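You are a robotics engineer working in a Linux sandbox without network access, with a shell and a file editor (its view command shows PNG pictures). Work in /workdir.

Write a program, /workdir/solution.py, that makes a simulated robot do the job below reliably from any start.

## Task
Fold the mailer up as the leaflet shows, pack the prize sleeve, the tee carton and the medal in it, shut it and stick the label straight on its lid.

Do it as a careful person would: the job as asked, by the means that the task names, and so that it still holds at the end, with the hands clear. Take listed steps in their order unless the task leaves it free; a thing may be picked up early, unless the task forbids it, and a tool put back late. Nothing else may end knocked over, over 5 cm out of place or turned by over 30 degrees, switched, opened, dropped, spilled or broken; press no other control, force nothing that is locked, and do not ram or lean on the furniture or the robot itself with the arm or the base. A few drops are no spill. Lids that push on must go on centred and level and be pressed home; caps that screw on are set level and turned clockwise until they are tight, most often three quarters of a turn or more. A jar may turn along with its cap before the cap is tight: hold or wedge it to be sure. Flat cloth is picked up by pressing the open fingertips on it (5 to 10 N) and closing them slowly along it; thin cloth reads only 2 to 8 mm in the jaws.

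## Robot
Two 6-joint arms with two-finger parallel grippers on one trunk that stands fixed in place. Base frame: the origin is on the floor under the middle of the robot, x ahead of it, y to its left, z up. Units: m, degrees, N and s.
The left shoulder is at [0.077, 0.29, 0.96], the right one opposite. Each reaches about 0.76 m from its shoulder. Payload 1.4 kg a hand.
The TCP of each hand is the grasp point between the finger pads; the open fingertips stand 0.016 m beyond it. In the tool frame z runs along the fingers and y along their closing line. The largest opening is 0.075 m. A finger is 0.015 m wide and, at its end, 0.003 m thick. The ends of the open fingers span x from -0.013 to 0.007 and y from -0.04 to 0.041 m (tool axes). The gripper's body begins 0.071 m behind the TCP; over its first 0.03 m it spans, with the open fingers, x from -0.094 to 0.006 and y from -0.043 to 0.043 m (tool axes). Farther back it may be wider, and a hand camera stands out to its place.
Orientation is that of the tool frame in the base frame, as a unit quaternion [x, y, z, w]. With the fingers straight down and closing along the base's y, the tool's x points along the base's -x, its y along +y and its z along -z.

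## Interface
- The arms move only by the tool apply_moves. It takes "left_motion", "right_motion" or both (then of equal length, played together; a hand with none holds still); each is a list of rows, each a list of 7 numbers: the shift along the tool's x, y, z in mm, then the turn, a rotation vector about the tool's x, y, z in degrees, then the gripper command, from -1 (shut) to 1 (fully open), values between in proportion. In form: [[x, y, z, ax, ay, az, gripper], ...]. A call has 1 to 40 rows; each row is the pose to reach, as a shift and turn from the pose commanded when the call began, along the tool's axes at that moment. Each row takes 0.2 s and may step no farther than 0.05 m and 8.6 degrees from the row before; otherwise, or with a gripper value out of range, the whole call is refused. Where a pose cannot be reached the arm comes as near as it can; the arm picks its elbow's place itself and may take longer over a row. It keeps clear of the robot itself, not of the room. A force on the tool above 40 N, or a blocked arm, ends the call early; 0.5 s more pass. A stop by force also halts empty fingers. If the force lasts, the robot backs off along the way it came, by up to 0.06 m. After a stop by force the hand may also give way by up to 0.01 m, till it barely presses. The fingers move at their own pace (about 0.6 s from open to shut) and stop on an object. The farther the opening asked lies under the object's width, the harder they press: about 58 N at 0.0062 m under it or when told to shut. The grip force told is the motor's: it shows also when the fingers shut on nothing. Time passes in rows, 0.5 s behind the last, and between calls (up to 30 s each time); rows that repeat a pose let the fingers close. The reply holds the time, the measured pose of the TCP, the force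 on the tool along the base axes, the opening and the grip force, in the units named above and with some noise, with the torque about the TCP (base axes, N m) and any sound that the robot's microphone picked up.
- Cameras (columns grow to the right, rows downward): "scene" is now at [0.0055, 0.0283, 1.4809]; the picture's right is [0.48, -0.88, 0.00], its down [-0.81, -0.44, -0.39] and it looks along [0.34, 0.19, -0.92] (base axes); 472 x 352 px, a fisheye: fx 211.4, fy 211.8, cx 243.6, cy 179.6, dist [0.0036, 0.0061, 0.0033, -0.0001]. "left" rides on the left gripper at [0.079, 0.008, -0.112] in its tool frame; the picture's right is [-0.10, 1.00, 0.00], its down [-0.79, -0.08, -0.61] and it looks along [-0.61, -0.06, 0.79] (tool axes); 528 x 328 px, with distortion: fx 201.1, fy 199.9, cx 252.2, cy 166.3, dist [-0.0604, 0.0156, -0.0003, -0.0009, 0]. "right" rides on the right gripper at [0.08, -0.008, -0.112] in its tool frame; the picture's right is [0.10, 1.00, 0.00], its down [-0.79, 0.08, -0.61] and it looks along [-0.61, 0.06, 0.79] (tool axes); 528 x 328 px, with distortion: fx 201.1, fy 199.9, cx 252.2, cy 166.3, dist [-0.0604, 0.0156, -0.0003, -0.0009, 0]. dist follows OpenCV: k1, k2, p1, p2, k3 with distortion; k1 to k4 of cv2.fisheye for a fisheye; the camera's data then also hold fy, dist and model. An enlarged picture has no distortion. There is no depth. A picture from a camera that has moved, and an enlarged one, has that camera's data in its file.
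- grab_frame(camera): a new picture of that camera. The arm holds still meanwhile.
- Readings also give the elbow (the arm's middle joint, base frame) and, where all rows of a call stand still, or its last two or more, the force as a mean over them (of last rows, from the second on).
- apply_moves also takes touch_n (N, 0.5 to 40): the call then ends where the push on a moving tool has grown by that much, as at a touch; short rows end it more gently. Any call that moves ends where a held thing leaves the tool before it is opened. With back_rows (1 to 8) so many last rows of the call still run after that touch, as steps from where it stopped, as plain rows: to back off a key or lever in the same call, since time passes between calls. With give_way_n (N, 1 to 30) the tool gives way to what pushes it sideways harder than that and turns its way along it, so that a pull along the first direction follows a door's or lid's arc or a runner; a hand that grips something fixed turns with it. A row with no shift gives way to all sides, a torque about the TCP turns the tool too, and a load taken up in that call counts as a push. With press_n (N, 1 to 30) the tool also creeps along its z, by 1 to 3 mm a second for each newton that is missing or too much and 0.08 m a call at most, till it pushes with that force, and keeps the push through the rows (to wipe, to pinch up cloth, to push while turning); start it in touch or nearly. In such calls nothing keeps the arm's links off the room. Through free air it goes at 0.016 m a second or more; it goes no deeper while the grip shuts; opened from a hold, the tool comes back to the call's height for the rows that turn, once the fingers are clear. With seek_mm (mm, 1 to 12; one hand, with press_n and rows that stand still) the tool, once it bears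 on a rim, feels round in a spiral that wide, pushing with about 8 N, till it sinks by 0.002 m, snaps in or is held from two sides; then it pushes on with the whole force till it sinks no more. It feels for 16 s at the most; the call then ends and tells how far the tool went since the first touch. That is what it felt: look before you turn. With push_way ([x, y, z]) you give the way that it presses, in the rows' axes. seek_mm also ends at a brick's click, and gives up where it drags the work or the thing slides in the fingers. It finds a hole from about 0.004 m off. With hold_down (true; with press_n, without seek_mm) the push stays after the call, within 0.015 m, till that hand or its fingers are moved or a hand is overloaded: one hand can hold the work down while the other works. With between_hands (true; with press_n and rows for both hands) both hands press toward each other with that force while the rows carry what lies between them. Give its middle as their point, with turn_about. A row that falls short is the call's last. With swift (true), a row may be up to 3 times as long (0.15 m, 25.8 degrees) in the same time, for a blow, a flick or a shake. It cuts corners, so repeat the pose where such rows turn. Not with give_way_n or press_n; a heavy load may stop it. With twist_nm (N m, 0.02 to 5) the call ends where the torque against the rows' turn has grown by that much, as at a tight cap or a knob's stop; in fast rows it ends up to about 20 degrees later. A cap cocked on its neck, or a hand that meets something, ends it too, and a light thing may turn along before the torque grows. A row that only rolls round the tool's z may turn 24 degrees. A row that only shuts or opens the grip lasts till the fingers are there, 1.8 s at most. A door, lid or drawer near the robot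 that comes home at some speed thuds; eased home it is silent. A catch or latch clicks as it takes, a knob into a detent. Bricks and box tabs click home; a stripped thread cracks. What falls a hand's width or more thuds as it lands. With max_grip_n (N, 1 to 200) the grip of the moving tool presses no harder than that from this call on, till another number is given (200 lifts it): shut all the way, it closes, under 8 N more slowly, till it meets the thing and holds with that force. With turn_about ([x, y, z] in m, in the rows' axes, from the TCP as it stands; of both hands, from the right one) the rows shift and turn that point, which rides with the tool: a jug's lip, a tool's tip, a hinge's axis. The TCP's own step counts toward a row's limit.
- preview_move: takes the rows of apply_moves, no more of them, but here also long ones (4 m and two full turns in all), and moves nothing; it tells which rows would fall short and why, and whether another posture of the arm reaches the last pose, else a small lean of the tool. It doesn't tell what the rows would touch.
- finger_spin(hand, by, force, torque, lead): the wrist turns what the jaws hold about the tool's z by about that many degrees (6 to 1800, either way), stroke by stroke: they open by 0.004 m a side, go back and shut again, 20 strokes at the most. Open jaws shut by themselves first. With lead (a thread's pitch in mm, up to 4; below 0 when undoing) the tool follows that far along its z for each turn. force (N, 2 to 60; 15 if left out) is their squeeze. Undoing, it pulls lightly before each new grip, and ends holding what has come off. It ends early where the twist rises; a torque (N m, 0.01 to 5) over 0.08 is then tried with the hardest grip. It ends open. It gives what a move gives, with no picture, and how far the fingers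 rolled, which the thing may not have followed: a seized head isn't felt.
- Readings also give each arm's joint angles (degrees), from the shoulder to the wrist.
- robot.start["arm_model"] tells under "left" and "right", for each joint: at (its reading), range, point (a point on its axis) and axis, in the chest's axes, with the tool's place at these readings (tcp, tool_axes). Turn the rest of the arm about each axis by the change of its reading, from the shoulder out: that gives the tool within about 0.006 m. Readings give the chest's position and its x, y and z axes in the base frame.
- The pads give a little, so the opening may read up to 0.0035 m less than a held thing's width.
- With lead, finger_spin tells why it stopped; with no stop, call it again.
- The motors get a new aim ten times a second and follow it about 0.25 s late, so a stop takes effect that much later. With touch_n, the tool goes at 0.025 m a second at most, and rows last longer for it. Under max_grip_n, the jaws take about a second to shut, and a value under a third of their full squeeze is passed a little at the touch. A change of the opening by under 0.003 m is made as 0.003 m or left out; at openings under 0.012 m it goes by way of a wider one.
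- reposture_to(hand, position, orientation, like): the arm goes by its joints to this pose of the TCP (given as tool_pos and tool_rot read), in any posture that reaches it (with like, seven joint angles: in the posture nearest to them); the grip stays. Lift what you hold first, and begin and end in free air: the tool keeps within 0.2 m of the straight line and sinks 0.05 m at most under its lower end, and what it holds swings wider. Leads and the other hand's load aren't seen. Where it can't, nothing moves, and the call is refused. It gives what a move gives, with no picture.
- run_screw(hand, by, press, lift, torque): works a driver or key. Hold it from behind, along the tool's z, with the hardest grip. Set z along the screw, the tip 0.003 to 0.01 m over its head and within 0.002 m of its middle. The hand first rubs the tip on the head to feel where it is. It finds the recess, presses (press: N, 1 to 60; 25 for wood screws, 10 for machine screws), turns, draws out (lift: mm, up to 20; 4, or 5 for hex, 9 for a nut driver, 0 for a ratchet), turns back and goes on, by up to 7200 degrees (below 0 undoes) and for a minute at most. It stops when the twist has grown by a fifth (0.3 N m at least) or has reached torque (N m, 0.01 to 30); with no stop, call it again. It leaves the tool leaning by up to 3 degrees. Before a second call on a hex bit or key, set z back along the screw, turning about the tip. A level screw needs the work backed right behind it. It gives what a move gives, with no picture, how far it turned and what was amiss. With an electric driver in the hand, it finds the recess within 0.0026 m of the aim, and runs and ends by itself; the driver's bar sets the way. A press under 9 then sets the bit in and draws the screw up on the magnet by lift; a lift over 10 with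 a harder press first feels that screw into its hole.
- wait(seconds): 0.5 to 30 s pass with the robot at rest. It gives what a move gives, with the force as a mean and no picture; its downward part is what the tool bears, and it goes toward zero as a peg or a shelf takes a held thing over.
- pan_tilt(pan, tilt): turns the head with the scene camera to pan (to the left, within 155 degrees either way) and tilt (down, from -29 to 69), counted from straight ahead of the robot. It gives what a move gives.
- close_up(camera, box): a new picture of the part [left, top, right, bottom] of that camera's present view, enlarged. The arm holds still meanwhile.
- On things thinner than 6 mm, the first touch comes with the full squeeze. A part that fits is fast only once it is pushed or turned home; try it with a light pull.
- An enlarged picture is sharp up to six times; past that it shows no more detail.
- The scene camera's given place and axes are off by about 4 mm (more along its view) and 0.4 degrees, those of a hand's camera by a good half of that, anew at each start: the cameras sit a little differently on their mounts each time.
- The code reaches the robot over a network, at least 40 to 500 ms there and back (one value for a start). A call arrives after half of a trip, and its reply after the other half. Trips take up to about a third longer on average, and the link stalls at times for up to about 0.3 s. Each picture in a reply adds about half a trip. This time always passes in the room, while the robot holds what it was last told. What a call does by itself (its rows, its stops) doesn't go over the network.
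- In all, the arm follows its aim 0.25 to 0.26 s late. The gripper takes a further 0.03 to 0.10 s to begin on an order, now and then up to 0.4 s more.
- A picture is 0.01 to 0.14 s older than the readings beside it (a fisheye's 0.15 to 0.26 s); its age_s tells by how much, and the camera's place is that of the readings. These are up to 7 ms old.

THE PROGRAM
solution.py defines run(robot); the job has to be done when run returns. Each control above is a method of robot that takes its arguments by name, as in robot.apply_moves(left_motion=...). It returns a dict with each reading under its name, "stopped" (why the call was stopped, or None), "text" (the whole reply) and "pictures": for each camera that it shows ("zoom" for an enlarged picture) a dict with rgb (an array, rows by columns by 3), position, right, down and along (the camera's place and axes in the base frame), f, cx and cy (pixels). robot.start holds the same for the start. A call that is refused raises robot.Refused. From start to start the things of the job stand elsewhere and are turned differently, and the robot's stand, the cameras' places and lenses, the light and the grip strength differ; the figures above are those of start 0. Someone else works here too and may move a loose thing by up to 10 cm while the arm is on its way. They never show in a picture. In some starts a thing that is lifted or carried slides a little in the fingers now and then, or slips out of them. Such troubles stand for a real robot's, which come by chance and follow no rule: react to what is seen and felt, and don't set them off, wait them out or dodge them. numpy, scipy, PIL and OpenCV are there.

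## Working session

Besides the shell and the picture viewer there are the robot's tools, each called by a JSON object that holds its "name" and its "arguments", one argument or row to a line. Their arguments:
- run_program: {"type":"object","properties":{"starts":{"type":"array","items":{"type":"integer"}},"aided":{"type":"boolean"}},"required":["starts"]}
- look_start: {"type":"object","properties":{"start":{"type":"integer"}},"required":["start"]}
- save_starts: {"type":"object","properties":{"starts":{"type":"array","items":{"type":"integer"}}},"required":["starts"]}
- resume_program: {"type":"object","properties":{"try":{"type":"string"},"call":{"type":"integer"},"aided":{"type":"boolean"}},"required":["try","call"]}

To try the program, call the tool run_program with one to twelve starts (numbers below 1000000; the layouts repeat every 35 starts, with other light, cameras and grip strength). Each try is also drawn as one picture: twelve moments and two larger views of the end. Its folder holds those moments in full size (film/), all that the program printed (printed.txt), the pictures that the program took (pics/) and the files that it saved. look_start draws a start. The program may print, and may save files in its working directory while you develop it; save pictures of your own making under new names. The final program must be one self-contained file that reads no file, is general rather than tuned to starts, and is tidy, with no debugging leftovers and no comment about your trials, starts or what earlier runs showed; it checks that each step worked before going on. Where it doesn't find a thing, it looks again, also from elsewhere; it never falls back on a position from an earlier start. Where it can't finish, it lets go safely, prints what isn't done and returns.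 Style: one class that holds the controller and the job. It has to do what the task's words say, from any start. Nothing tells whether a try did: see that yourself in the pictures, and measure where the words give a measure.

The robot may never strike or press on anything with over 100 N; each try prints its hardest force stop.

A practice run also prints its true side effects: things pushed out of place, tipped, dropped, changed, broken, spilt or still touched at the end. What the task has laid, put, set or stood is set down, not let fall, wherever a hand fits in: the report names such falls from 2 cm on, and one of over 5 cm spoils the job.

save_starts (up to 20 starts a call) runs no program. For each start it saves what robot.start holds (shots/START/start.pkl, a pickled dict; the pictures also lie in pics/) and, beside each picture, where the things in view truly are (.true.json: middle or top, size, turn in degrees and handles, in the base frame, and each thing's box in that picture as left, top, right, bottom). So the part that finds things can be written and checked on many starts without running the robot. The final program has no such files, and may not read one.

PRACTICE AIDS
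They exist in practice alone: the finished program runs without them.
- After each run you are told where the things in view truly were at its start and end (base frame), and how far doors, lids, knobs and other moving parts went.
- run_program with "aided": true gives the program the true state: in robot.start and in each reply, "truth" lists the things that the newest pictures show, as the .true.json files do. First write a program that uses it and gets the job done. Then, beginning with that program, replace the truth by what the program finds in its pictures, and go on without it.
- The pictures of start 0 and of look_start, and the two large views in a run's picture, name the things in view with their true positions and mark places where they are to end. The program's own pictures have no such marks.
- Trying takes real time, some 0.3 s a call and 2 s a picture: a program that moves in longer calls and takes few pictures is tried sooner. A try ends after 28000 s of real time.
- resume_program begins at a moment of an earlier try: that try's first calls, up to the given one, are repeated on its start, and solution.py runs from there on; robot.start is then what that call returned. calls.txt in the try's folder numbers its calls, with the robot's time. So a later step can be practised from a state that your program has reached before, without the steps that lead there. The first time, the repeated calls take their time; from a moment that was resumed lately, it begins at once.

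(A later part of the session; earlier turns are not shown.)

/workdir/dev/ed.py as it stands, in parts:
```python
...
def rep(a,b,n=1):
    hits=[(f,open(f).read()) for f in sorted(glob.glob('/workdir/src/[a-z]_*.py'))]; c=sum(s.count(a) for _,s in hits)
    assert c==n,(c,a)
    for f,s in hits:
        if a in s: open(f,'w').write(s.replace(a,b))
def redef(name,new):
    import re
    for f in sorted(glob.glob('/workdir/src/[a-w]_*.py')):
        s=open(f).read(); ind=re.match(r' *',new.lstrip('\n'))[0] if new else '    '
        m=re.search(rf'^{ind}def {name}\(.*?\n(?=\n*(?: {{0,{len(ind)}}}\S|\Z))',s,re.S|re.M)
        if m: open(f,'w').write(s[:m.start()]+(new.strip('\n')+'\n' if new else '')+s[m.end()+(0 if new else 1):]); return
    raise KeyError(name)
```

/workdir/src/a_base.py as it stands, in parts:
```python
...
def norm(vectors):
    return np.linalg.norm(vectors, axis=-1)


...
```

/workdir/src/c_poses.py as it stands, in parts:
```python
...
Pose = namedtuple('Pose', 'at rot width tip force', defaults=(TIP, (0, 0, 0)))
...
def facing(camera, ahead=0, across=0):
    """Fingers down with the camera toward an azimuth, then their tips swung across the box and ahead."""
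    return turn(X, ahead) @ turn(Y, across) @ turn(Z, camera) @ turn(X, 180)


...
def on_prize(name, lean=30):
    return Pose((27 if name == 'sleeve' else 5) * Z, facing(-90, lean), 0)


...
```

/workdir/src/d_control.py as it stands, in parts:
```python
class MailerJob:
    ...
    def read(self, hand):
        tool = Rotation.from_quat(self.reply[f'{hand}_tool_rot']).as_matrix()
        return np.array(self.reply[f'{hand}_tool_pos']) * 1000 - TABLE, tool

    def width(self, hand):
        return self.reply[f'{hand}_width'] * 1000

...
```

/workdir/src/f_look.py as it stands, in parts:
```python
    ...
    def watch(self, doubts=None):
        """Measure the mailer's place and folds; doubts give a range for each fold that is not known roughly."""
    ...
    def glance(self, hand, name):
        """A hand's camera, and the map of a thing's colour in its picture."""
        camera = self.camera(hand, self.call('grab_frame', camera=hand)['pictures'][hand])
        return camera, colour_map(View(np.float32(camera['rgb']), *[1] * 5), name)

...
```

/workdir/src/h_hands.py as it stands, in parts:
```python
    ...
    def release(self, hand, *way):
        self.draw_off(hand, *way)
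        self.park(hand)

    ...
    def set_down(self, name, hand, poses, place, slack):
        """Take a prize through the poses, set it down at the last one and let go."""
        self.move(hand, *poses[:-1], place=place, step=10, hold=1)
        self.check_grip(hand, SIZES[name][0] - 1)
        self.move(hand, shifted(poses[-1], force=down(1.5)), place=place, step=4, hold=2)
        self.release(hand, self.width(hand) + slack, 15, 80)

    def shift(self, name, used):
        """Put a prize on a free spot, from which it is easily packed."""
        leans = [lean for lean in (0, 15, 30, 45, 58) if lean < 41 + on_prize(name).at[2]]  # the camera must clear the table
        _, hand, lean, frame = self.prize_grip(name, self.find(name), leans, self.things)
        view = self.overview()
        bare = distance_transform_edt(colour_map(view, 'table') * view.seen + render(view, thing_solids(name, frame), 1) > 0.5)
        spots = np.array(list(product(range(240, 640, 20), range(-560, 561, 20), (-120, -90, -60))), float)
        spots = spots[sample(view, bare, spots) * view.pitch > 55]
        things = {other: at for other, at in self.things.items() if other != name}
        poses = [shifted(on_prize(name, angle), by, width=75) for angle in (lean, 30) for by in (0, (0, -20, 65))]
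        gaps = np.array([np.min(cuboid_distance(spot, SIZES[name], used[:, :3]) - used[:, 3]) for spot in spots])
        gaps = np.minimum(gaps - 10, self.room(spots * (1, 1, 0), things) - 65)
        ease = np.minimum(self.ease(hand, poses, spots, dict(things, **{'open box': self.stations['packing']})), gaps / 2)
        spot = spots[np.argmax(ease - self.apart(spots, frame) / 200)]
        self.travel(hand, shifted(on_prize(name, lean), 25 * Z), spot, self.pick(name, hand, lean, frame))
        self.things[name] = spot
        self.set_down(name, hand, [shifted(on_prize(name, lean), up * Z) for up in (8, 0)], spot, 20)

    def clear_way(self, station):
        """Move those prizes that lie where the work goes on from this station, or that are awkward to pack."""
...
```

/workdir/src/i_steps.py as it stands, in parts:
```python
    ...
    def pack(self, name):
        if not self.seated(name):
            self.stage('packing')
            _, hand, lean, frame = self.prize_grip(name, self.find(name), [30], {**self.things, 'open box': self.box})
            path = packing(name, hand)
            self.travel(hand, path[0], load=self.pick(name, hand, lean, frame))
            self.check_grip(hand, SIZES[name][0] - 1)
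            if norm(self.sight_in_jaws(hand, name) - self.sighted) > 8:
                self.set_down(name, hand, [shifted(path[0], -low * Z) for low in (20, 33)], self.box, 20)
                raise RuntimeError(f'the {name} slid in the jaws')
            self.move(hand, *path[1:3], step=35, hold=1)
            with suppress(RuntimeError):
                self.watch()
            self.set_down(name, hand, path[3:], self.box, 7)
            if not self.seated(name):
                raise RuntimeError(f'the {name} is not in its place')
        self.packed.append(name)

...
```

```bash
cd /workdir && cat src/f_look.py src/z_dev.py dev/ed.py dev/mk
```

```text
    # ------------------------------------------------------------ finding things

    def overview(self):
        """Top view of the whole table."""
        self.scene = self.call('grab_frame', camera='scene')['pictures']['scene']
        return self.on_table(top_view(self.camera('scene', self.scene), MIDDLE, 640, 3, self.robot_spheres()))

    def find_table(self):
        """Find the table's near edge and map the distance to the leaflet."""
        view = self.overview()
        share = (np.maximum(colour_map(view, 'table'), colour_map(view, 'mailer')) * view.seen).sum(0) / (view.seen.sum(0) + 1)
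        ahead = view.corner[0] + np.arange(len(share)) * view.pitch
        self.edge = ahead[np.argmax(np.convolve(share, [1] * 5 + [-1] * 5, 'same') * (ahead > 100))]
        white = binary_fill_holes(np.pad(colour_map(view, 'leaflet') * view.seen > 0.5, ((0, 0), (0, 1)), 'maximum'))
        white = cv2.morphologyEx(np.uint8(white[:, :-1] & (ahead > self.edge)), cv2.MORPH_OPEN, disc(view, 36))
        if not white.any():
            raise RuntimeError('the leaflet was not found')
        self.leaflet = view, np.maximum(distance_transform_edt(1 - white) * view.pitch - 6, 0)

    def measure(self, name, near, source='scene', swing=90, **lie):
        """The place of a prize or the label near a spot, or None."""
        solids = partial(thing_solids, name, **lie)
        view = self.view(source, outline_points(solids(near)), 50)
        if name in PRIZES:  # the front wall hides a part of what lies in the box
            view.seen[render(view, mailer_solids(self.box, self.folds, ['front']), 1) > 0] = 0
        colour = colour_map(view, name)
        place = search(view, colour, solids, near, near[2] + np.arange(-swing, swing, 6), 2)
        place, covariance, matched = fit(view, colour, solids, place, (10, 10, 10), (5, 3, 2))
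        shown = np.sum(render(view, solids(place), 1) * (view.seen - 0.4)) > 0
        return place if shown and matched > 0.55 and np.diag(covariance).max() < 2 else None

    def find(self, name):
        """Measure a thing where it was; else look over the whole table, at last with the hands out of the way."""
        for attempt in range(name not in self.things, 3):
            near = self.things.get(name)
            if attempt:
                self.park(*HANDS[:2 * attempt - 2])
                view = self.overview()
                near = search(view, colour_map(view, name), lambda place: thing_solids(name, place), MIDDLE, range(-180, 0, 20), 2)
            place = self.measure(name, near)
            if place is not None:
                self.things[name] = place
                return place
        raise RuntimeError(f'the {name} was not found')

    def find_block(self):
        """Measure the label and the block that it lies on; the label's free end is its frame's -y."""
        if 'block' in self.things:
            self.things['label'] = np.r_[to_world(self.things['block'], -BLOCK_BEHIND_LABEL)[:2], self.things['block'][2]]
        try:
            label = self.find('label')
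        finally:
            self.things.pop('label', None)
        label[2] = wrap(label[2] + 90, 180) - 90
        self.things['block'] = np.r_[to_world(label, BLOCK_BEHIND_LABEL)[:2], label[2]]
        return label

    def watch(self, doubts=None):
        """Measure the mailer's place and folds; doubts give a range for each fold that is not known roughly."""
        names = list(self.folds)

        def solids(values):
            return mailer_solids(values[:3], dict(self.folds, **dict(zip(names, values[3:]))))

        for attempt in range(3):
            near = self.box
            if attempt or near is None:
                view = self.overview()
                yaws = range(-180, 180, 8) if self.folds['back'] < 45 else self.box[2] + np.arange(-64, 65, 8)
                near = search(view, colour_map(view, 'mailer'), solids, MIDDLE, yaws, 4)
            view = self.view('scene', outline_points(solids(near)), 45)
            colour = colour_map(view, 'mailer')
            near = search(view, colour, solids, near, near[2] + np.arange(-24, 25, 4), 4)
            near = fit(view, colour, solids, near, (20, 20, 10), (10, 5, 3))[0]
            values = [*near, *likely_folds(view, colour, near, self.folds, doubts or {}).values()]
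            for _ in range(3):
                guess = values
                values, covariance, self.matched = fit(view, colour, solids, guess, [5, 5, 3] + [3] * len(names), (5, 3, 2))
                if np.max(abs(values - guess)[3:]) < 6:
                    break
            if self.matched > 0.45 and np.diag(covariance)[:3].max() < 2:
                self.box, self.folds = values[:3], dict(zip(names, values[3:]))
                return
        raise RuntimeError('the mailer was not recognised')

    def glance(self, hand, name):
        """A hand's camera, and the map of a thing's colour in its picture."""
        camera = self.camera(hand, self.call('grab_frame', camera=hand)['pictures'][hand])
        return camera, colour_map(View(np.float32(camera['rgb']), *[1] * 5), name)

    def sight_in_jaws(self, hand, name):
        """The middle of a held prize in the hand's picture."""
        return np.array(center_of_mass(cv2.erode(self.glance(hand, name)[1][:220, 150:355], np.ones((5, 5))) + 1e-6))

    def watch_lid(self):
        """From above, a lid that stands ajar looks shut; so a hand's camera looks along it from the side."""
        hand = max(HANDS, key=lambda hand: self.ease(hand, [BESIDE_LID], self.box, self.things)[0])
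        self.travel(hand, BESIDE_LID)
        camera, colour = self.glance(hand, 'mailer')
        self.park(hand)
        for angle in range(0, 91, 2):
            rot, shift = folded('lid', (90, angle))
            above = to_world(self.box, [rot @ (x, y, -7) + shift for x in (-20, 0) for y in range(176, 197, 2)])
            self.folds['lid'] = angle
            if np.mean(map_coordinates(colour, project(camera, above).T[::-1], order=1)) > 0.5:
                break
        self.folds['flap'] = 58 if self.folds['lid'] < TUCKED else 90
        self.watch({'flap': (20, 100)})



# ================================================================ development only
import pickle, time, traceback, os, zlib, base64, sys
np.set_printoptions(precision=1, suppress=True, linewidth=220)
LOG = open('log.txt', 'w')
def log(*a): print(*a, file=LOG, flush=True)
SHORT = {'front wall': 'front', 'back wall': 'back', 'lid': 'lid', 'tuck flap': 'flap'}
for _s in HANDS:
    for _k, _v in {'outer wall': 'outer', 'wall top': 'top', 'inner wall': 'inner', 'front ear': 'front ear', 'back ear': 'back ear', 'lid wing': 'wing'}.items(): SHORT[f'{_s} {_k}'] = f'{_s} {_v}'
def abbr(n): return {'front': 'F', 'back': 'B', 'lid': 'L', 'flap': 'T'}.get(n) or n[0].upper() + ''.join(w[0] for w in n.split()[1:])
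class Halt(Exception): pass
class Dev(MailerJob):
    n = 0; truth = {}; index = 0; STOP = 99; TRIES = 99
    def say(self, *a): log(f'[{self.n} {self.reply["time_s"]:.0f}s]', *a)
    def call(self, control, **k):
        try: r = super().call(control, **k)
        except Exception as e:
            self.n += 1; self.say('REFUSED', str(e)[:300]); raise
        self.n += 1
        if control in ('apply_moves', 'wait'):
            for line in r['text'].split('\n'):
                key = line.split(':')[0]
                if not (key.startswith(('time_s', 'left_', 'right_', 'chest', 'head pan', 'truth', 'stops so far')) or 'joints allow' in key): self.say('  !', self.stack(), line[:200])
            with open('moves.txt', 'a') as f:
                print(self.n, self.stack(), *(f"{h[0]} tip {self.where(h) if self.box is not None else ''} lag {self.actual(h)[0] - self.aim[h][0]} w {self.width(h):.1f} F {np.array(r[h + '_ft_force']).round()}" for h in HANDS if h + '_motion' in k or norm(self.aim[h][4])), file=f)
        if r.get('pictures') and control in ('grab_frame', 'close_up'):
            self.truth = {t['name']: t for t in r.get('truth') or []}
            pic = dict(next(iter(r['pictures'].values()))); pic['rgb'] = cv2.imencode('.png', pic['rgb'][:, :, ::-1])[1]
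            with open(f'p_{self.n:04d}.pkl', 'wb') as f:
                pickle.dump(dict(source=k['camera'], control=control, picture=pic, stack=self.stack(), reply={a: b for a, b in self.reply.items() if a not in ('pictures', 'arm_model', 'text')}, truth=self.truth, state=self.state(False)), f)
        return r
    def stack(self):
        f, names = sys._getframe(), []
        while f: names.append(f.f_code.co_name); f = f.f_back
        names = [n for n in names[::-1] if hasattr(MailerJob, n) and n not in ('call', 'send', 'run', 'attempt', 'fold')]
        return '>'.join(n for n, m in zip(names, [None] + names) if n != m)
    def state(self, full=True):
        s = {k: v for k, v in self.__dict__.items() if k not in ('robot', 'reply', 'scene', 'truth', 'leaflet', 'STOP', 'TRIES')}
        if full and self.leaflet is not None:
            v = self.leaflet[0]; s['leaflet'] = (tuple(v._replace(rgb=None, seen=None)), np.uint8(np.minimum(self.leaflet[1].round(), 255)))
            s['scene'] = dict(self.scene, rgb=np.zeros_like(self.scene['rgb']))
        return s
    def restore(self, blob):
        s = pickle.loads(zlib.decompress(base64.b64decode(blob))); s['leaflet'] = View(*s['leaflet'][0]), np.float64(s['leaflet'][1]); self.__dict__.update(s)
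    def true_place(self, name, d=0):
        t = self.truth.get(name)
        return t and 'centre' in t and np.array([t['centre'][0] * 1000, t['centre'][1] * 1000, t['yaw'] + d])
    def peek(self, tag, *cams):
        for c in cams: self.call('grab_frame', camera=c)
        T0 = dict(self.truth) if cams else {}
        self.view('scene', outline_points(mailer_solids(self.box, self.folds)), 20); T0.update(self.truth); self.truth = T0
        T = {SHORT.get(n[7:]): t.get('now') for n, t in self.truth.items() if SHORT.get(n[7:])}; p = self.true_place('mailer')
        self.say('peek', tag, '' if p is None else f"off {wrap(p - self.box)} tilt {self.truth['mailer']['tilt']}", ' '.join(f'{abbr(n)}={T[n]:.0f}' for n in self.folds if abs(T.get(n, 0)) > 2.5))
    def watch(self, doubts=None):
        self.doubts = doubts
        try: super().watch(doubts)
        finally:
            T = {SHORT.get(n[7:]): t.get('now') for n, t in self.truth.items() if SHORT.get(n[7:])}; p = self.true_place('mailer')
            self.say('watch', self.box, f'm{self.matched:.2f}', '' if p is None or self.box is None else f"err {wrap(self.box - p)} tilt {self.truth['mailer']['tilt']}",
                     ' '.join(f"{abbr(n)}={a:.0f}" + (f"({T[n]:.0f})" if n in T and abs(T[n] - a) > 2.5 else '') for n, a in self.folds.items() if max(abs(a), abs(T.get(n, 0))) > 3.5))
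    def measure(self, name, near, source='scene', **lie):
        self.asked = name, near, source, lie; r = super().measure(name, near, source, **lie); p = self.true_place({'sleeve': 'prize sleeve'}.get(name, name), 0 if name == 'label' else -90)
        self.say('measure', name, source, r, '' if p is None or r is None else f"err {wrap(r - p, np.array([999, 999, 90]))}"); return r
    def sight_in_jaws(self, hand, name): r = super().sight_in_jaws(hand, name); self.say('sight', name, r, r - self.sighted if 'pick' not in self.stack() else ''); return r
    def check_grip(self, hand, *a): self.say('grip', self.stack(), hand, f'{self.width(hand):.1f}'); super().check_grip(hand, *a)
    def plan(self): super().plan(); self.say('plan edge', self.edge, {n: f'{p} {self.fitness(n, p)[0]:.0f}' for n, p in self.stations.items()})
    def calibrate(self, hand): super().calibrate(hand); self.say('errors', hand, self.errors[hand] * np.r_[[1] * 6, [10] * 4, [1] * 11])
    def shift(self, name, used): self.say('SHIFT', name, self.things.get(name)); super().shift(name, used); self.say('shifted to', self.things.get(name))
    def steps(self):
        def wrapped(index, name, step):
            def go():
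                if index >= self.STOP: raise Halt
                self.index = index
                with open(f'ck_{self.n:04d}.b64', 'wb') as f: f.write(base64.b64encode(zlib.compress(pickle.dumps(self.state()))))
                self.say('== STEP', index, name)
                try: return step()
                except (RuntimeError, self.robot.Refused) as e:
                    self.say('FAILED', name, ':', str(e)[:150], '/', e.__context__, [f.name for f in traceback.extract_tb(e.__traceback__)][2:]); print('retry', self.n, name, ':', str(e)[:80])
                    self.TRIES -= 1
                    if self.TRIES <= 0: raise Halt
                    raise
            return go
        return {name: wrapped(i, name, step) for i, (name, step) in enumerate(super().steps().items()) if i >= self.index}
    def run(self):
        t = time.time()
        try: super().run()
        except Halt: print('halt at', self.index)
        except Exception: log(traceback.format_exc()); print(traceback.format_exc()[-400:])
        self.say('END real', round(time.time() - t), 'cpu', round(time.process_time()))
import glob
def rep(a,b,n=1):
    hits=[(f,open(f).read()) for f in sorted(glob.glob('/workdir/src/[a-z]_*.py'))]; c=sum(s.count(a) for _,s in hits)
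    assert c==n,(c,a)
    for f,s in hits:
        if a in s: open(f,'w').write(s.replace(a,b))
def redef(name,new):
    import re
    for f in sorted(glob.glob('/workdir/src/[a-w]_*.py')):
        s=open(f).read(); ind=re.match(r' *',new.lstrip('\n'))[0] if new else '    '
        m=re.search(rf'^{ind}def {name}\(.*?\n(?=\n*(?: {{0,{len(ind)}}}\S|\Z))',s,re.S|re.M)
        if m: open(f,'w').write(s[:m.start()]+(new.strip('\n')+'\n' if new else '')+s[m.end()+(0 if new else 1):]); return
    raise KeyError(name)
#!/usr/bin/env python3
# usage: mk [stop=N] [tries=N] [from=RUN_START:CALL[:STOP[:tag]],...] [x=file]
import sys,glob,os,pickle,zlib,base64
a=dict(x.split('=') for x in sys.argv[1:])
s=''.join(open(f).read() for f in sorted(glob.glob('/workdir/src/[a-w]_*.py')))+open('/workdir/src/z_dev.py').read()
if 'x' in a: s+=open('/workdir/src/'+a['x']).read()
s+=f"def run(robot):\n    j = Dev(robot)\n    j.STOP, j.TRIES = {a.get('stop',99)}, {a.get('tries',99)}\n"
un=lambda f:pickle.loads(zlib.decompress(base64.b64decode(open(f).read())))
for item in a['from'].split(',') if 'from' in a else []:
    r,c,stop,tag=(item.split(':')+['',''])[:4]; c=int(c); d='/workdir/runs/'+(r if os.path.isdir('/workdir/runs/'+r) else r.replace('_','_start'))
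    f=[f for f in sorted(glob.glob(d+'/ck_*.b64')) if int(f[-8:-4])<=c][-1]; st=un(f)
    if int(f[-8:-4])!=c: st.update(pickle.load(open(f'{d}/p_{c:04d}.pkl','rb'))['state'])
    t=[float(l.split()[1]) for l in open(d+'/calls.txt') if l.split()[0]==str(c)][0]
    s+=f"    if abs(robot.start['time_s'] - {t}) < 0.6:\n        j.restore({base64.b64encode(zlib.compress(pickle.dumps(st)))!r}); j.STOP = {stop or 'j.STOP'}; Dev.TAG = {tag!r}\n"
if 'from' in a: s+="    assert j.n or robot.start['time_s'] < 1, robot.start['time_s']\n"
s+="    j.run()\n"
open('/workdir/solution.py','w').write(s); compile(s,'s','exec')
```

```bash
cd /workdir && cat > /tmp/e.py <<'EOF'
exec(open('/workdir/dev/ed.py').read())
rep("""    return Pose((27 if name == 'sleeve' else 5) * Z, facing(-90, lean), 0)""",
'''    """The jaws on a prize, in its frame; in front of the middle, so that the hand stays off the open lid."""
    return Pose({'sleeve': (0, -7, 27), 'tee carton': (0, -6, 5), 'medal': (0, 0, 5)}[name], facing(-90, lean), 0)''')
rep("self.release(hand, self.width(hand) + slack, 15, 80)","self.release(hand, self.width(hand) + slack, 8, 80)")
rep("""for up in (8, 0)], spot, 20)
""","""for up in (8, 0)], spot, 20)
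        self.watch()
""")
redef('sight_in_jaws','''
    def sight_in_jaws(self, hand, name):
        """The row of the hand's picture in which a held prize has its middle."""
        return center_of_mass(cv2.erode(self.glance(hand, name)[1][:220, 150:355], np.ones((5, 5))) + 1e-6)[0]
''')
rep("if norm(self.sight_in_jaws(hand, name) - self.sighted) > 8:","if self.sight_in_jaws(hand, name) < self.sighted - 8:")
EOF
python3 /tmp/e.py; grep -h "sight" runs/108_*/log.txt | cut -c1-120 | awk 'NR%2==0' | head -40; cat src/d_control.py
```

```text
[78 136s] sight tee carton [131.9 101.1] 
[367 835s] sight sleeve [117.8 101.2] 
[389 865s] sight tee carton [128.7 101.1] 
[409 894s] sight medal [148.5  99.3] 
[65 132s] sight tee carton [145.8 102.3] 
[91 186s] sight sleeve [113.8  97.5] 
[381 986s] sight sleeve [114.4  96.9] [-2.2 -0.4]
[402 1022s] sight tee carton [121.4  97.4] [-2.3 -0.7]
[422 1059s] sight medal [149.5 101.4] [-0.8  0.5]
[78 148s] sight sleeve [109.2  94.3] 
[388 951s] sight sleeve [123.5  99. ] 
[409 986s] sight tee carton [123.5  96.6] 
[429 1020s] sight medal [149.4 104.2] 
[65 121s] sight sleeve [116.8  95. ] 
[367 888s] sight sleeve [110.4  95.7] 
[397 941s] sight tee carton [127.8  96.9] 
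[417 975s] sight medal [148.6 100.3] 
[65 115s] sight sleeve [123.1  96.8] 
[381 901s] sight sleeve [120.6  96.7] 
[403 934s] sight tee carton [129.5  94.9] 
[423 966s] sight medal [142.4 105.4] 
[65 106s] sight sleeve [116.3  95.8] 
[370 862s] sight sleeve [113.5  96.4] 
[392 894s] sight tee carton [127.3  96.9] 
[412 923s] sight medal [146.7 100. ] 
[65 118s] sight tee carton [126.7  94.6] 
[91 169s] sight sleeve [119.6  95.5] 
[384 906s] sight sleeve [114.4  94. ] [-0.   0.1]
[435 999s] sight sleeve [98.8 92.1] 
[460 1035s] sight sleeve [164.5 109.5] 
[476 1064s] sight sleeve [118.2  94.2] [0.7 0. ]
[497 1097s] sight tee carton [121.6  94.1] [0.4 0.8]
[517 1132s] sight medal [145.6 104.2] [13.1  4.1]
[535 1157s] sight medal [139.  104.6] [0.5 0.5]
[80 135s] sight tee carton [132.6  96.4] 
[381 871s] sight sleeve [117.1  97.4] 
[403 902s] sight tee carton [128.9  95.7] 
[423 932s] sight medal [146.3 103.3] 
class MailerJob:
    """The arms' controller and the job. A step that goes wrong raises RuntimeError and is tried again."""

    FRICTION = np.array([0.15, 0.25, 0.3, 0.22, 0.22, 0.2])  # degrees by which each joint trails its command
    AMPLE = 9.0  # ease beyond this is of no further use
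    LEVER = np.array([1, 1, 2.5])  # mm that a unit of a place's x, y and yaw counts for

    def __init__(self, robot):
        self.robot, self.reply = robot, robot.start
        self.errors = {hand: ERROR_MEAN.copy() for hand in HANDS}
        self.sent = {hand: self.read(hand) for hand in HANDS}
        self.joints = {hand: inverse(hand, *self.sent[hand]) for hand in HANDS}
        self.aim = {hand: (*self.actual(hand), self.width(hand), np.array(TIP), np.zeros(3)) for hand in HANDS}
        self.heading = {hand: np.zeros(6) for hand in HANDS}
        self.scene, self.scene_error = None, np.zeros(6)
        self.box, self.things, self.stations, self.packed = None, {}, {}, []
        self.folds = {crease(panel, hand): 0.0 for panel in list(PANELS)[1:] for hand in HANDS}
        self.edge, self.leaflet, self.sighted = None, None, None
        self.clicked, self.awkward, self.flaws = False, set(), set()

    # ------------------------------------------------------------ readings

    def call(self, control, **arguments):
        reply = getattr(self.robot, control)(**arguments)
        if 'left_tool_pos' in reply:
            self.reply = reply
        self.clicked |= bool(re.search('heard:.*click', reply['text']))
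        return reply

    def read(self, hand):
        tool = Rotation.from_quat(self.reply[f'{hand}_tool_rot']).as_matrix()
        return np.array(self.reply[f'{hand}_tool_pos']) * 1000 - TABLE, tool

    def width(self, hand):
        return self.reply[f'{hand}_width'] * 1000

    def error(self, hand, q, count=ARM_ERRORS):
        return error_basis(hand, q)[:, :count] @ self.errors[hand][:count]

    def actual(self, hand):
        tcp, tool = self.read(hand)
        error = self.error(hand, inverse(hand, tcp, tool))
        return tcp + error[:3], matrix_of(error[3:]) @ tool

    def where(self, hand, tip=TIP, place=None):
        """Where a point of the tool is, in the frame that the hand's poses are given in."""
        tcp, tool = self.actual(hand)
        point = tcp + tool @ np.multiply(tip, (1, SIDE[hand], 1))
        return to_local(self.box if place is None else place, point) * (SIDE[hand], 1, 1)

    def lag(self, hand):
        """How much higher the hand's pushing point is than it was told to be."""
        (tcp, tool), (goal, turned, _, tip, _) = self.actual(hand), self.aim[hand]
        return (tcp - goal + (tool - turned) @ tip)[2]

    def spheres(self, hand, q=None, load=()):
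        """Balls that make up the hand, its load and its arm."""
        tcp, tool, pivots, _ = forward(hand, inverse(hand, *self.actual(hand)) if q is None else q)
        centres, radii = hand_spheres(self.width(hand))
        arm = through(pivots[1:5], 50)
        girth = np.where(np.minimum(norm(arm - pivots[2]), norm(arm - pivots[4]) + 60) < 110, 65, 50)
        return np.vstack([[*centres, *load] @ tool.T + tcp, arm]), np.r_[radii, [0] * len(load), girth]

    def robot_spheres(self):
        centres, radii = (np.concatenate(part) for part in zip(*map(self.spheres, HANDS)))
        return centres, radii + np.minimum(0.15 * radii + 4, 8)

    # ------------------------------------------------------------ motion

    def joints_for(self, hand, tcp, tool, tip, force):
        """Joint command that truly puts the tool at a pose and has its soft joints push with a force."""
        q = nearest_joints(hand, tcp, tool, tip)
        for _ in range(2):
            error = self.error(hand, q)
            q = nearest_joints(hand, tcp - error[:3], matrix_of(-error[3:]) @ tool, tip)
        tcp, tool, pivots, axes = forward(hand, q)
        q += np.cross(axes, tcp + tool @ tip - pivots) @ force / STIFFNESS
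        return nearest_joints(hand, *forward(hand, q)[:2], tip)

    def rows_for(self, aims, step, swing):
        """Joint commands and openings that take each hand straight through its aims, all hands in step."""
        rows = {hand: [] for hand in aims}
        for goals in zip(*aims.values()):
            legs = {hand: (self.aim[hand], goal) for hand, goal in zip(aims, goals)}
            count = max(max(norm(b[0] - a[0]) / step, norm(vector_of(a[1].T @ b[1])) / swing, norm(b[4] - a[4]) / 6)
                        for a, b in legs.values())
            for hand, (a, b) in legs.items():
                for share in np.linspace(0, 1, int(count) + 2)[1:]:
                    tcp, _, width, tip, force = (p + (q - p) * share for p, q in zip(a, b))
                    tool = a[1] @ matrix_of(vector_of(a[1].T @ b[1]) * share)
                    rows[hand].append((self.joints_for(hand, tcp, tool, tip, force), width))
                self.aim[hand] = b
        return rows

    def motion(self, hand, rows):
        """Tool poses to send for these rows, with a lead for the joints' friction."""
        poses = []
        for q, width in rows:
            self.heading[hand] = np.clip(self.heading[hand] + (q - self.joints[hand]) * 5, -1, 1)
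            self.joints[hand] = q
            poses.append((*forward(hand, q + self.FRICTION * self.heading[hand])[:2], width))
        return poses

    def batch(self, queue):
        """As many of the queued poses as fit in a call, in steps that the robot takes: each row's index and poses."""
        rows, last = [], self.sent
        for index, poses in enumerate(zip(*queue.values())):
            legs = {hand: (*last[hand][:2], tcp - last[hand][0], vector_of(last[hand][1].T @ tool), width)
                    for hand, (tcp, tool, width) in zip(queue, poses)}
            count = 1 + int(max(max(norm(leg[2]) / 49, norm(leg[3]) / 8.5) for leg in legs.values()))
            if len(rows) + count > 40:
                break
            for share in np.linspace(0, 1, count + 1)[1:]:
                last = {hand: (tcp + shift * share, tool @ matrix_of(swing * share), width)
                        for hand, (tcp, tool, shift, swing, width) in legs.items()}
                rows.append((index, last))
        return rows

    def relative(self, hand, tcp, tool, width):
        origin, axes = self.sent[hand]
        return np.r_[(tcp - origin) @ axes, vector_of(axes.T @ tool), np.clip(width / 37.5 - 1, -1, 1)].tolist()

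    def send(self, moves, hold=0, **options):
        """Play each hand's rows in as many calls as they need, and go on after harmless stops."""
        queue, cuts = {hand: self.motion(hand, part + part[-1:] * hold) for hand, part in moves.items()}, 0
        while any(queue.values()):
            rows = self.batch(queue)
            motions = {f'{hand}_motion': [self.relative(hand, *poses[hand]) for _, poses in rows] for hand in queue}
            reply = self.call('apply_moves', **motions, **options)
            text, stop = reply['text'], reply['stopped']
            cut = re.search(r'(?:stopped in|as the arm can:) row (\d+)', text)
            index, poses = rows[min(int(cut[1]), len(rows)) - 1 if cut else -1]
            short = 1000 * max(map(float, re.findall(r'short by ([\d.]+) m', text)), default=0)
            self.sent.update({hand: pose[:2] for hand, pose in poses.items()})
            for hand in HANDS:
                unloaded = norm(self.read(hand)[0] - self.sent[hand][0]) < short + 5
                if stop or (f'{hand} hand out of reach' in text and (unloaded or short > 20)):
                    self.sent[hand] = self.read(hand)
            cuts += bool(cut or stop)
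            struck = stop and 'left the tool' not in text and not any(f'({hand} hand)' in text for hand in set(HANDS) - set(moves))
            if struck or cuts > 7 or (short > 20 and 'would meet' in text):
                raise RuntimeError(f'a move was cut short ({stop or "out of reach"})')
            queue = {hand: part[index + (not stop):] for hand, part in queue.items()}
            for hand in set(HANDS) - set(queue) if stop else ():  # a stop drops the command of the resting hand too
                queue[hand] = self.motion(hand, [(self.joints[hand], self.aim[hand][2])]) * len(queue[OTHER[hand]])

    def move(self, hand, *poses, place=None, step=30, swing=8, **options):
        """Take a hand through poses in straight lines."""
        place = self.box if place is None else place
        self.send(self.rows_for({hand: [placed(hand, pose, place) for pose in poses]}, step, swing), **options)

    def route(self, hand, goal, load):
        """A way through joint space to the goal that keeps hand and load off everything on the table."""
        start, others = inverse(hand, *self.aim[hand][:2]), self.spheres(OTHER[hand])
        other_arm = arm_points(OTHER[hand], *self.sent[OTHER[hand]])
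        card = cKDTree(outline_points(mailer_solids(self.box, self.folds))) if self.box is not None else None

        def cost(keys):
            path = through([start, *keys, goal], 4)
            tcp, tool = (np.array(part) for part in zip(*(forward(hand, q)[:2] for q in path)))
            centres, radii = (np.concatenate(part) for part in zip(*(self.spheres(hand, q, load) for q in path)))
            gaps = [centres[:, 2], self.room(centres, self.things), (norm(centres[:, None] - others[0]) - 1.35 * others[1]).min(1)]
            gaps += [card.query(centres)[0] - 4] if card else []
            crowding = np.maximum(18 + radii - np.min(gaps, 0), 0) ** 2
            margins = [reach_margin(hand, tcp, tool), arms_apart(arm_points(hand, tcp, tool), other_arm) / 3 - 8]
            return len(path) + crowding.sum() / 10 - np.minimum(margins, 0).sum() * 10

        options = [[]]
        if cost([]) > np.max(abs(goal - start)) / 4 + 8:
            ends, random = [forward(hand, q)[:2] for q in (start, goal)], np.random.default_rng(0)
            for _ in range(40):
                detour = random.uniform((-90, -40, 0), (30, 160, 140)) * (1, -SIDE[hand], 1)
                options.append([inverse(hand, tcp + detour * random.uniform(0.1, 1, 3), tool) for tcp, tool in ends])
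        return through([start, *min(options, key=cost), goal], 12)

    def adrift(self, hand):
        """In free air: whether the robot's idea of the command has parted from ours, which is then set right."""
        parted = norm(self.read(hand)[0] - self.sent[hand][0]) > 8
        if parted:
            self.sent[hand], self.aim[hand] = self.read(hand), (*self.actual(hand), *self.aim[hand][2:])
        return parted

    def travel(self, hand, pose, place=None, load=()):
        """Take a hand to a pose through free air; load holds points of what it carries, in tool axes."""
        aim = placed(hand, pose, self.box if place is None else place)
        self.adrift(hand)
        if norm(aim[0] - self.aim[hand][0]) + norm(vector_of(aim[1].T @ self.aim[hand][1])) + abs(aim[2] - self.aim[hand][2]) < 1:
            return
        path = self.route(hand, inverse(hand, *aim[:2]), load)
        self.send(self.rows_for({hand: [(*forward(hand, q)[:2], *aim[2:]) for q in path]}, 48, 8.3), hold=1,
                  max_grip_n=GENTLE if len(load) else FIRM)
        if self.adrift(hand):
            self.move(hand, pose, place=place, hold=1)

    def park(self, *hands):
        for hand in hands:
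            self.travel(hand, PARKED, ROBOT)

    def wait(self, seconds):
        self.call('wait', seconds=seconds)

    # ------------------------------------------------------------ pictures

    def camera(self, source, picture):
        """A picture with its camera's place corrected."""
        if source == 'scene':
            pivot, error = picture['position'] * 1000 - TABLE, self.scene_error
        else:
            pivot, error = self.read(source)[0], self.error(source, inverse(source, *self.read(source)), None)
        rot = matrix_of(error[3:])
        position = pivot + error[:3] + rot @ (picture['position'] * 1000 - TABLE - pivot)
        axes = {axis: rot @ picture[axis] for axis in ('right', 'down', 'along')}
        return dict(picture, position=(position + TABLE) / 1000, **axes)

    def view(self, source, points, margin, pitch=1.0):
        """A new top view around these points, from the scene camera (enlarged) or a hand's camera."""
        picture = self.scene if source == 'scene' else self.call('grab_frame', camera=source)['pictures'][source]
        camera = self.camera(source, picture)
        flat = shadow(camera['position'] * 1000 - TABLE, points)
        flat = np.clip(flat, np.min(points, 0)[:2] - 150, np.max(points, 0)[:2] + 150)
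        low, high = flat.min(0) - margin, flat.max(0) + margin
        if source == 'scene':
            pixels = project(camera, [(x, y, 0) for x in np.linspace(low[0], high[0], 3) for y in (low[1], high[1])])
            box = np.clip([pixels.min(0), pixels.max(0) + 1], 0, picture['rgb'].shape[1::-1]).astype(int)
            camera = self.camera(source, self.call('close_up', camera=source, box=box.ravel().tolist())['pictures']['zoom'])
        view = top_view(camera, (low + high) / 2, np.max(high - low) / 2, pitch, self.robot_spheres())
        return self.on_table(view) if source == 'scene' else view

    def on_table(self, view):
        """A scene view less the leaflet and the floor."""
        if self.leaflet:
            steps = np.arange(len(view.seen)) * view.pitch
            grid = np.stack(np.meshgrid(view.corner[0] + steps, view.corner[1] + steps), -1)
            view.seen[(sample(*self.leaflet, grid) < 4) | (grid[..., 0] < self.edge - 4)] = 0
        return view
```

```bash
cd /workdir && dev/mk tries=8
```

```text
(no output)
```

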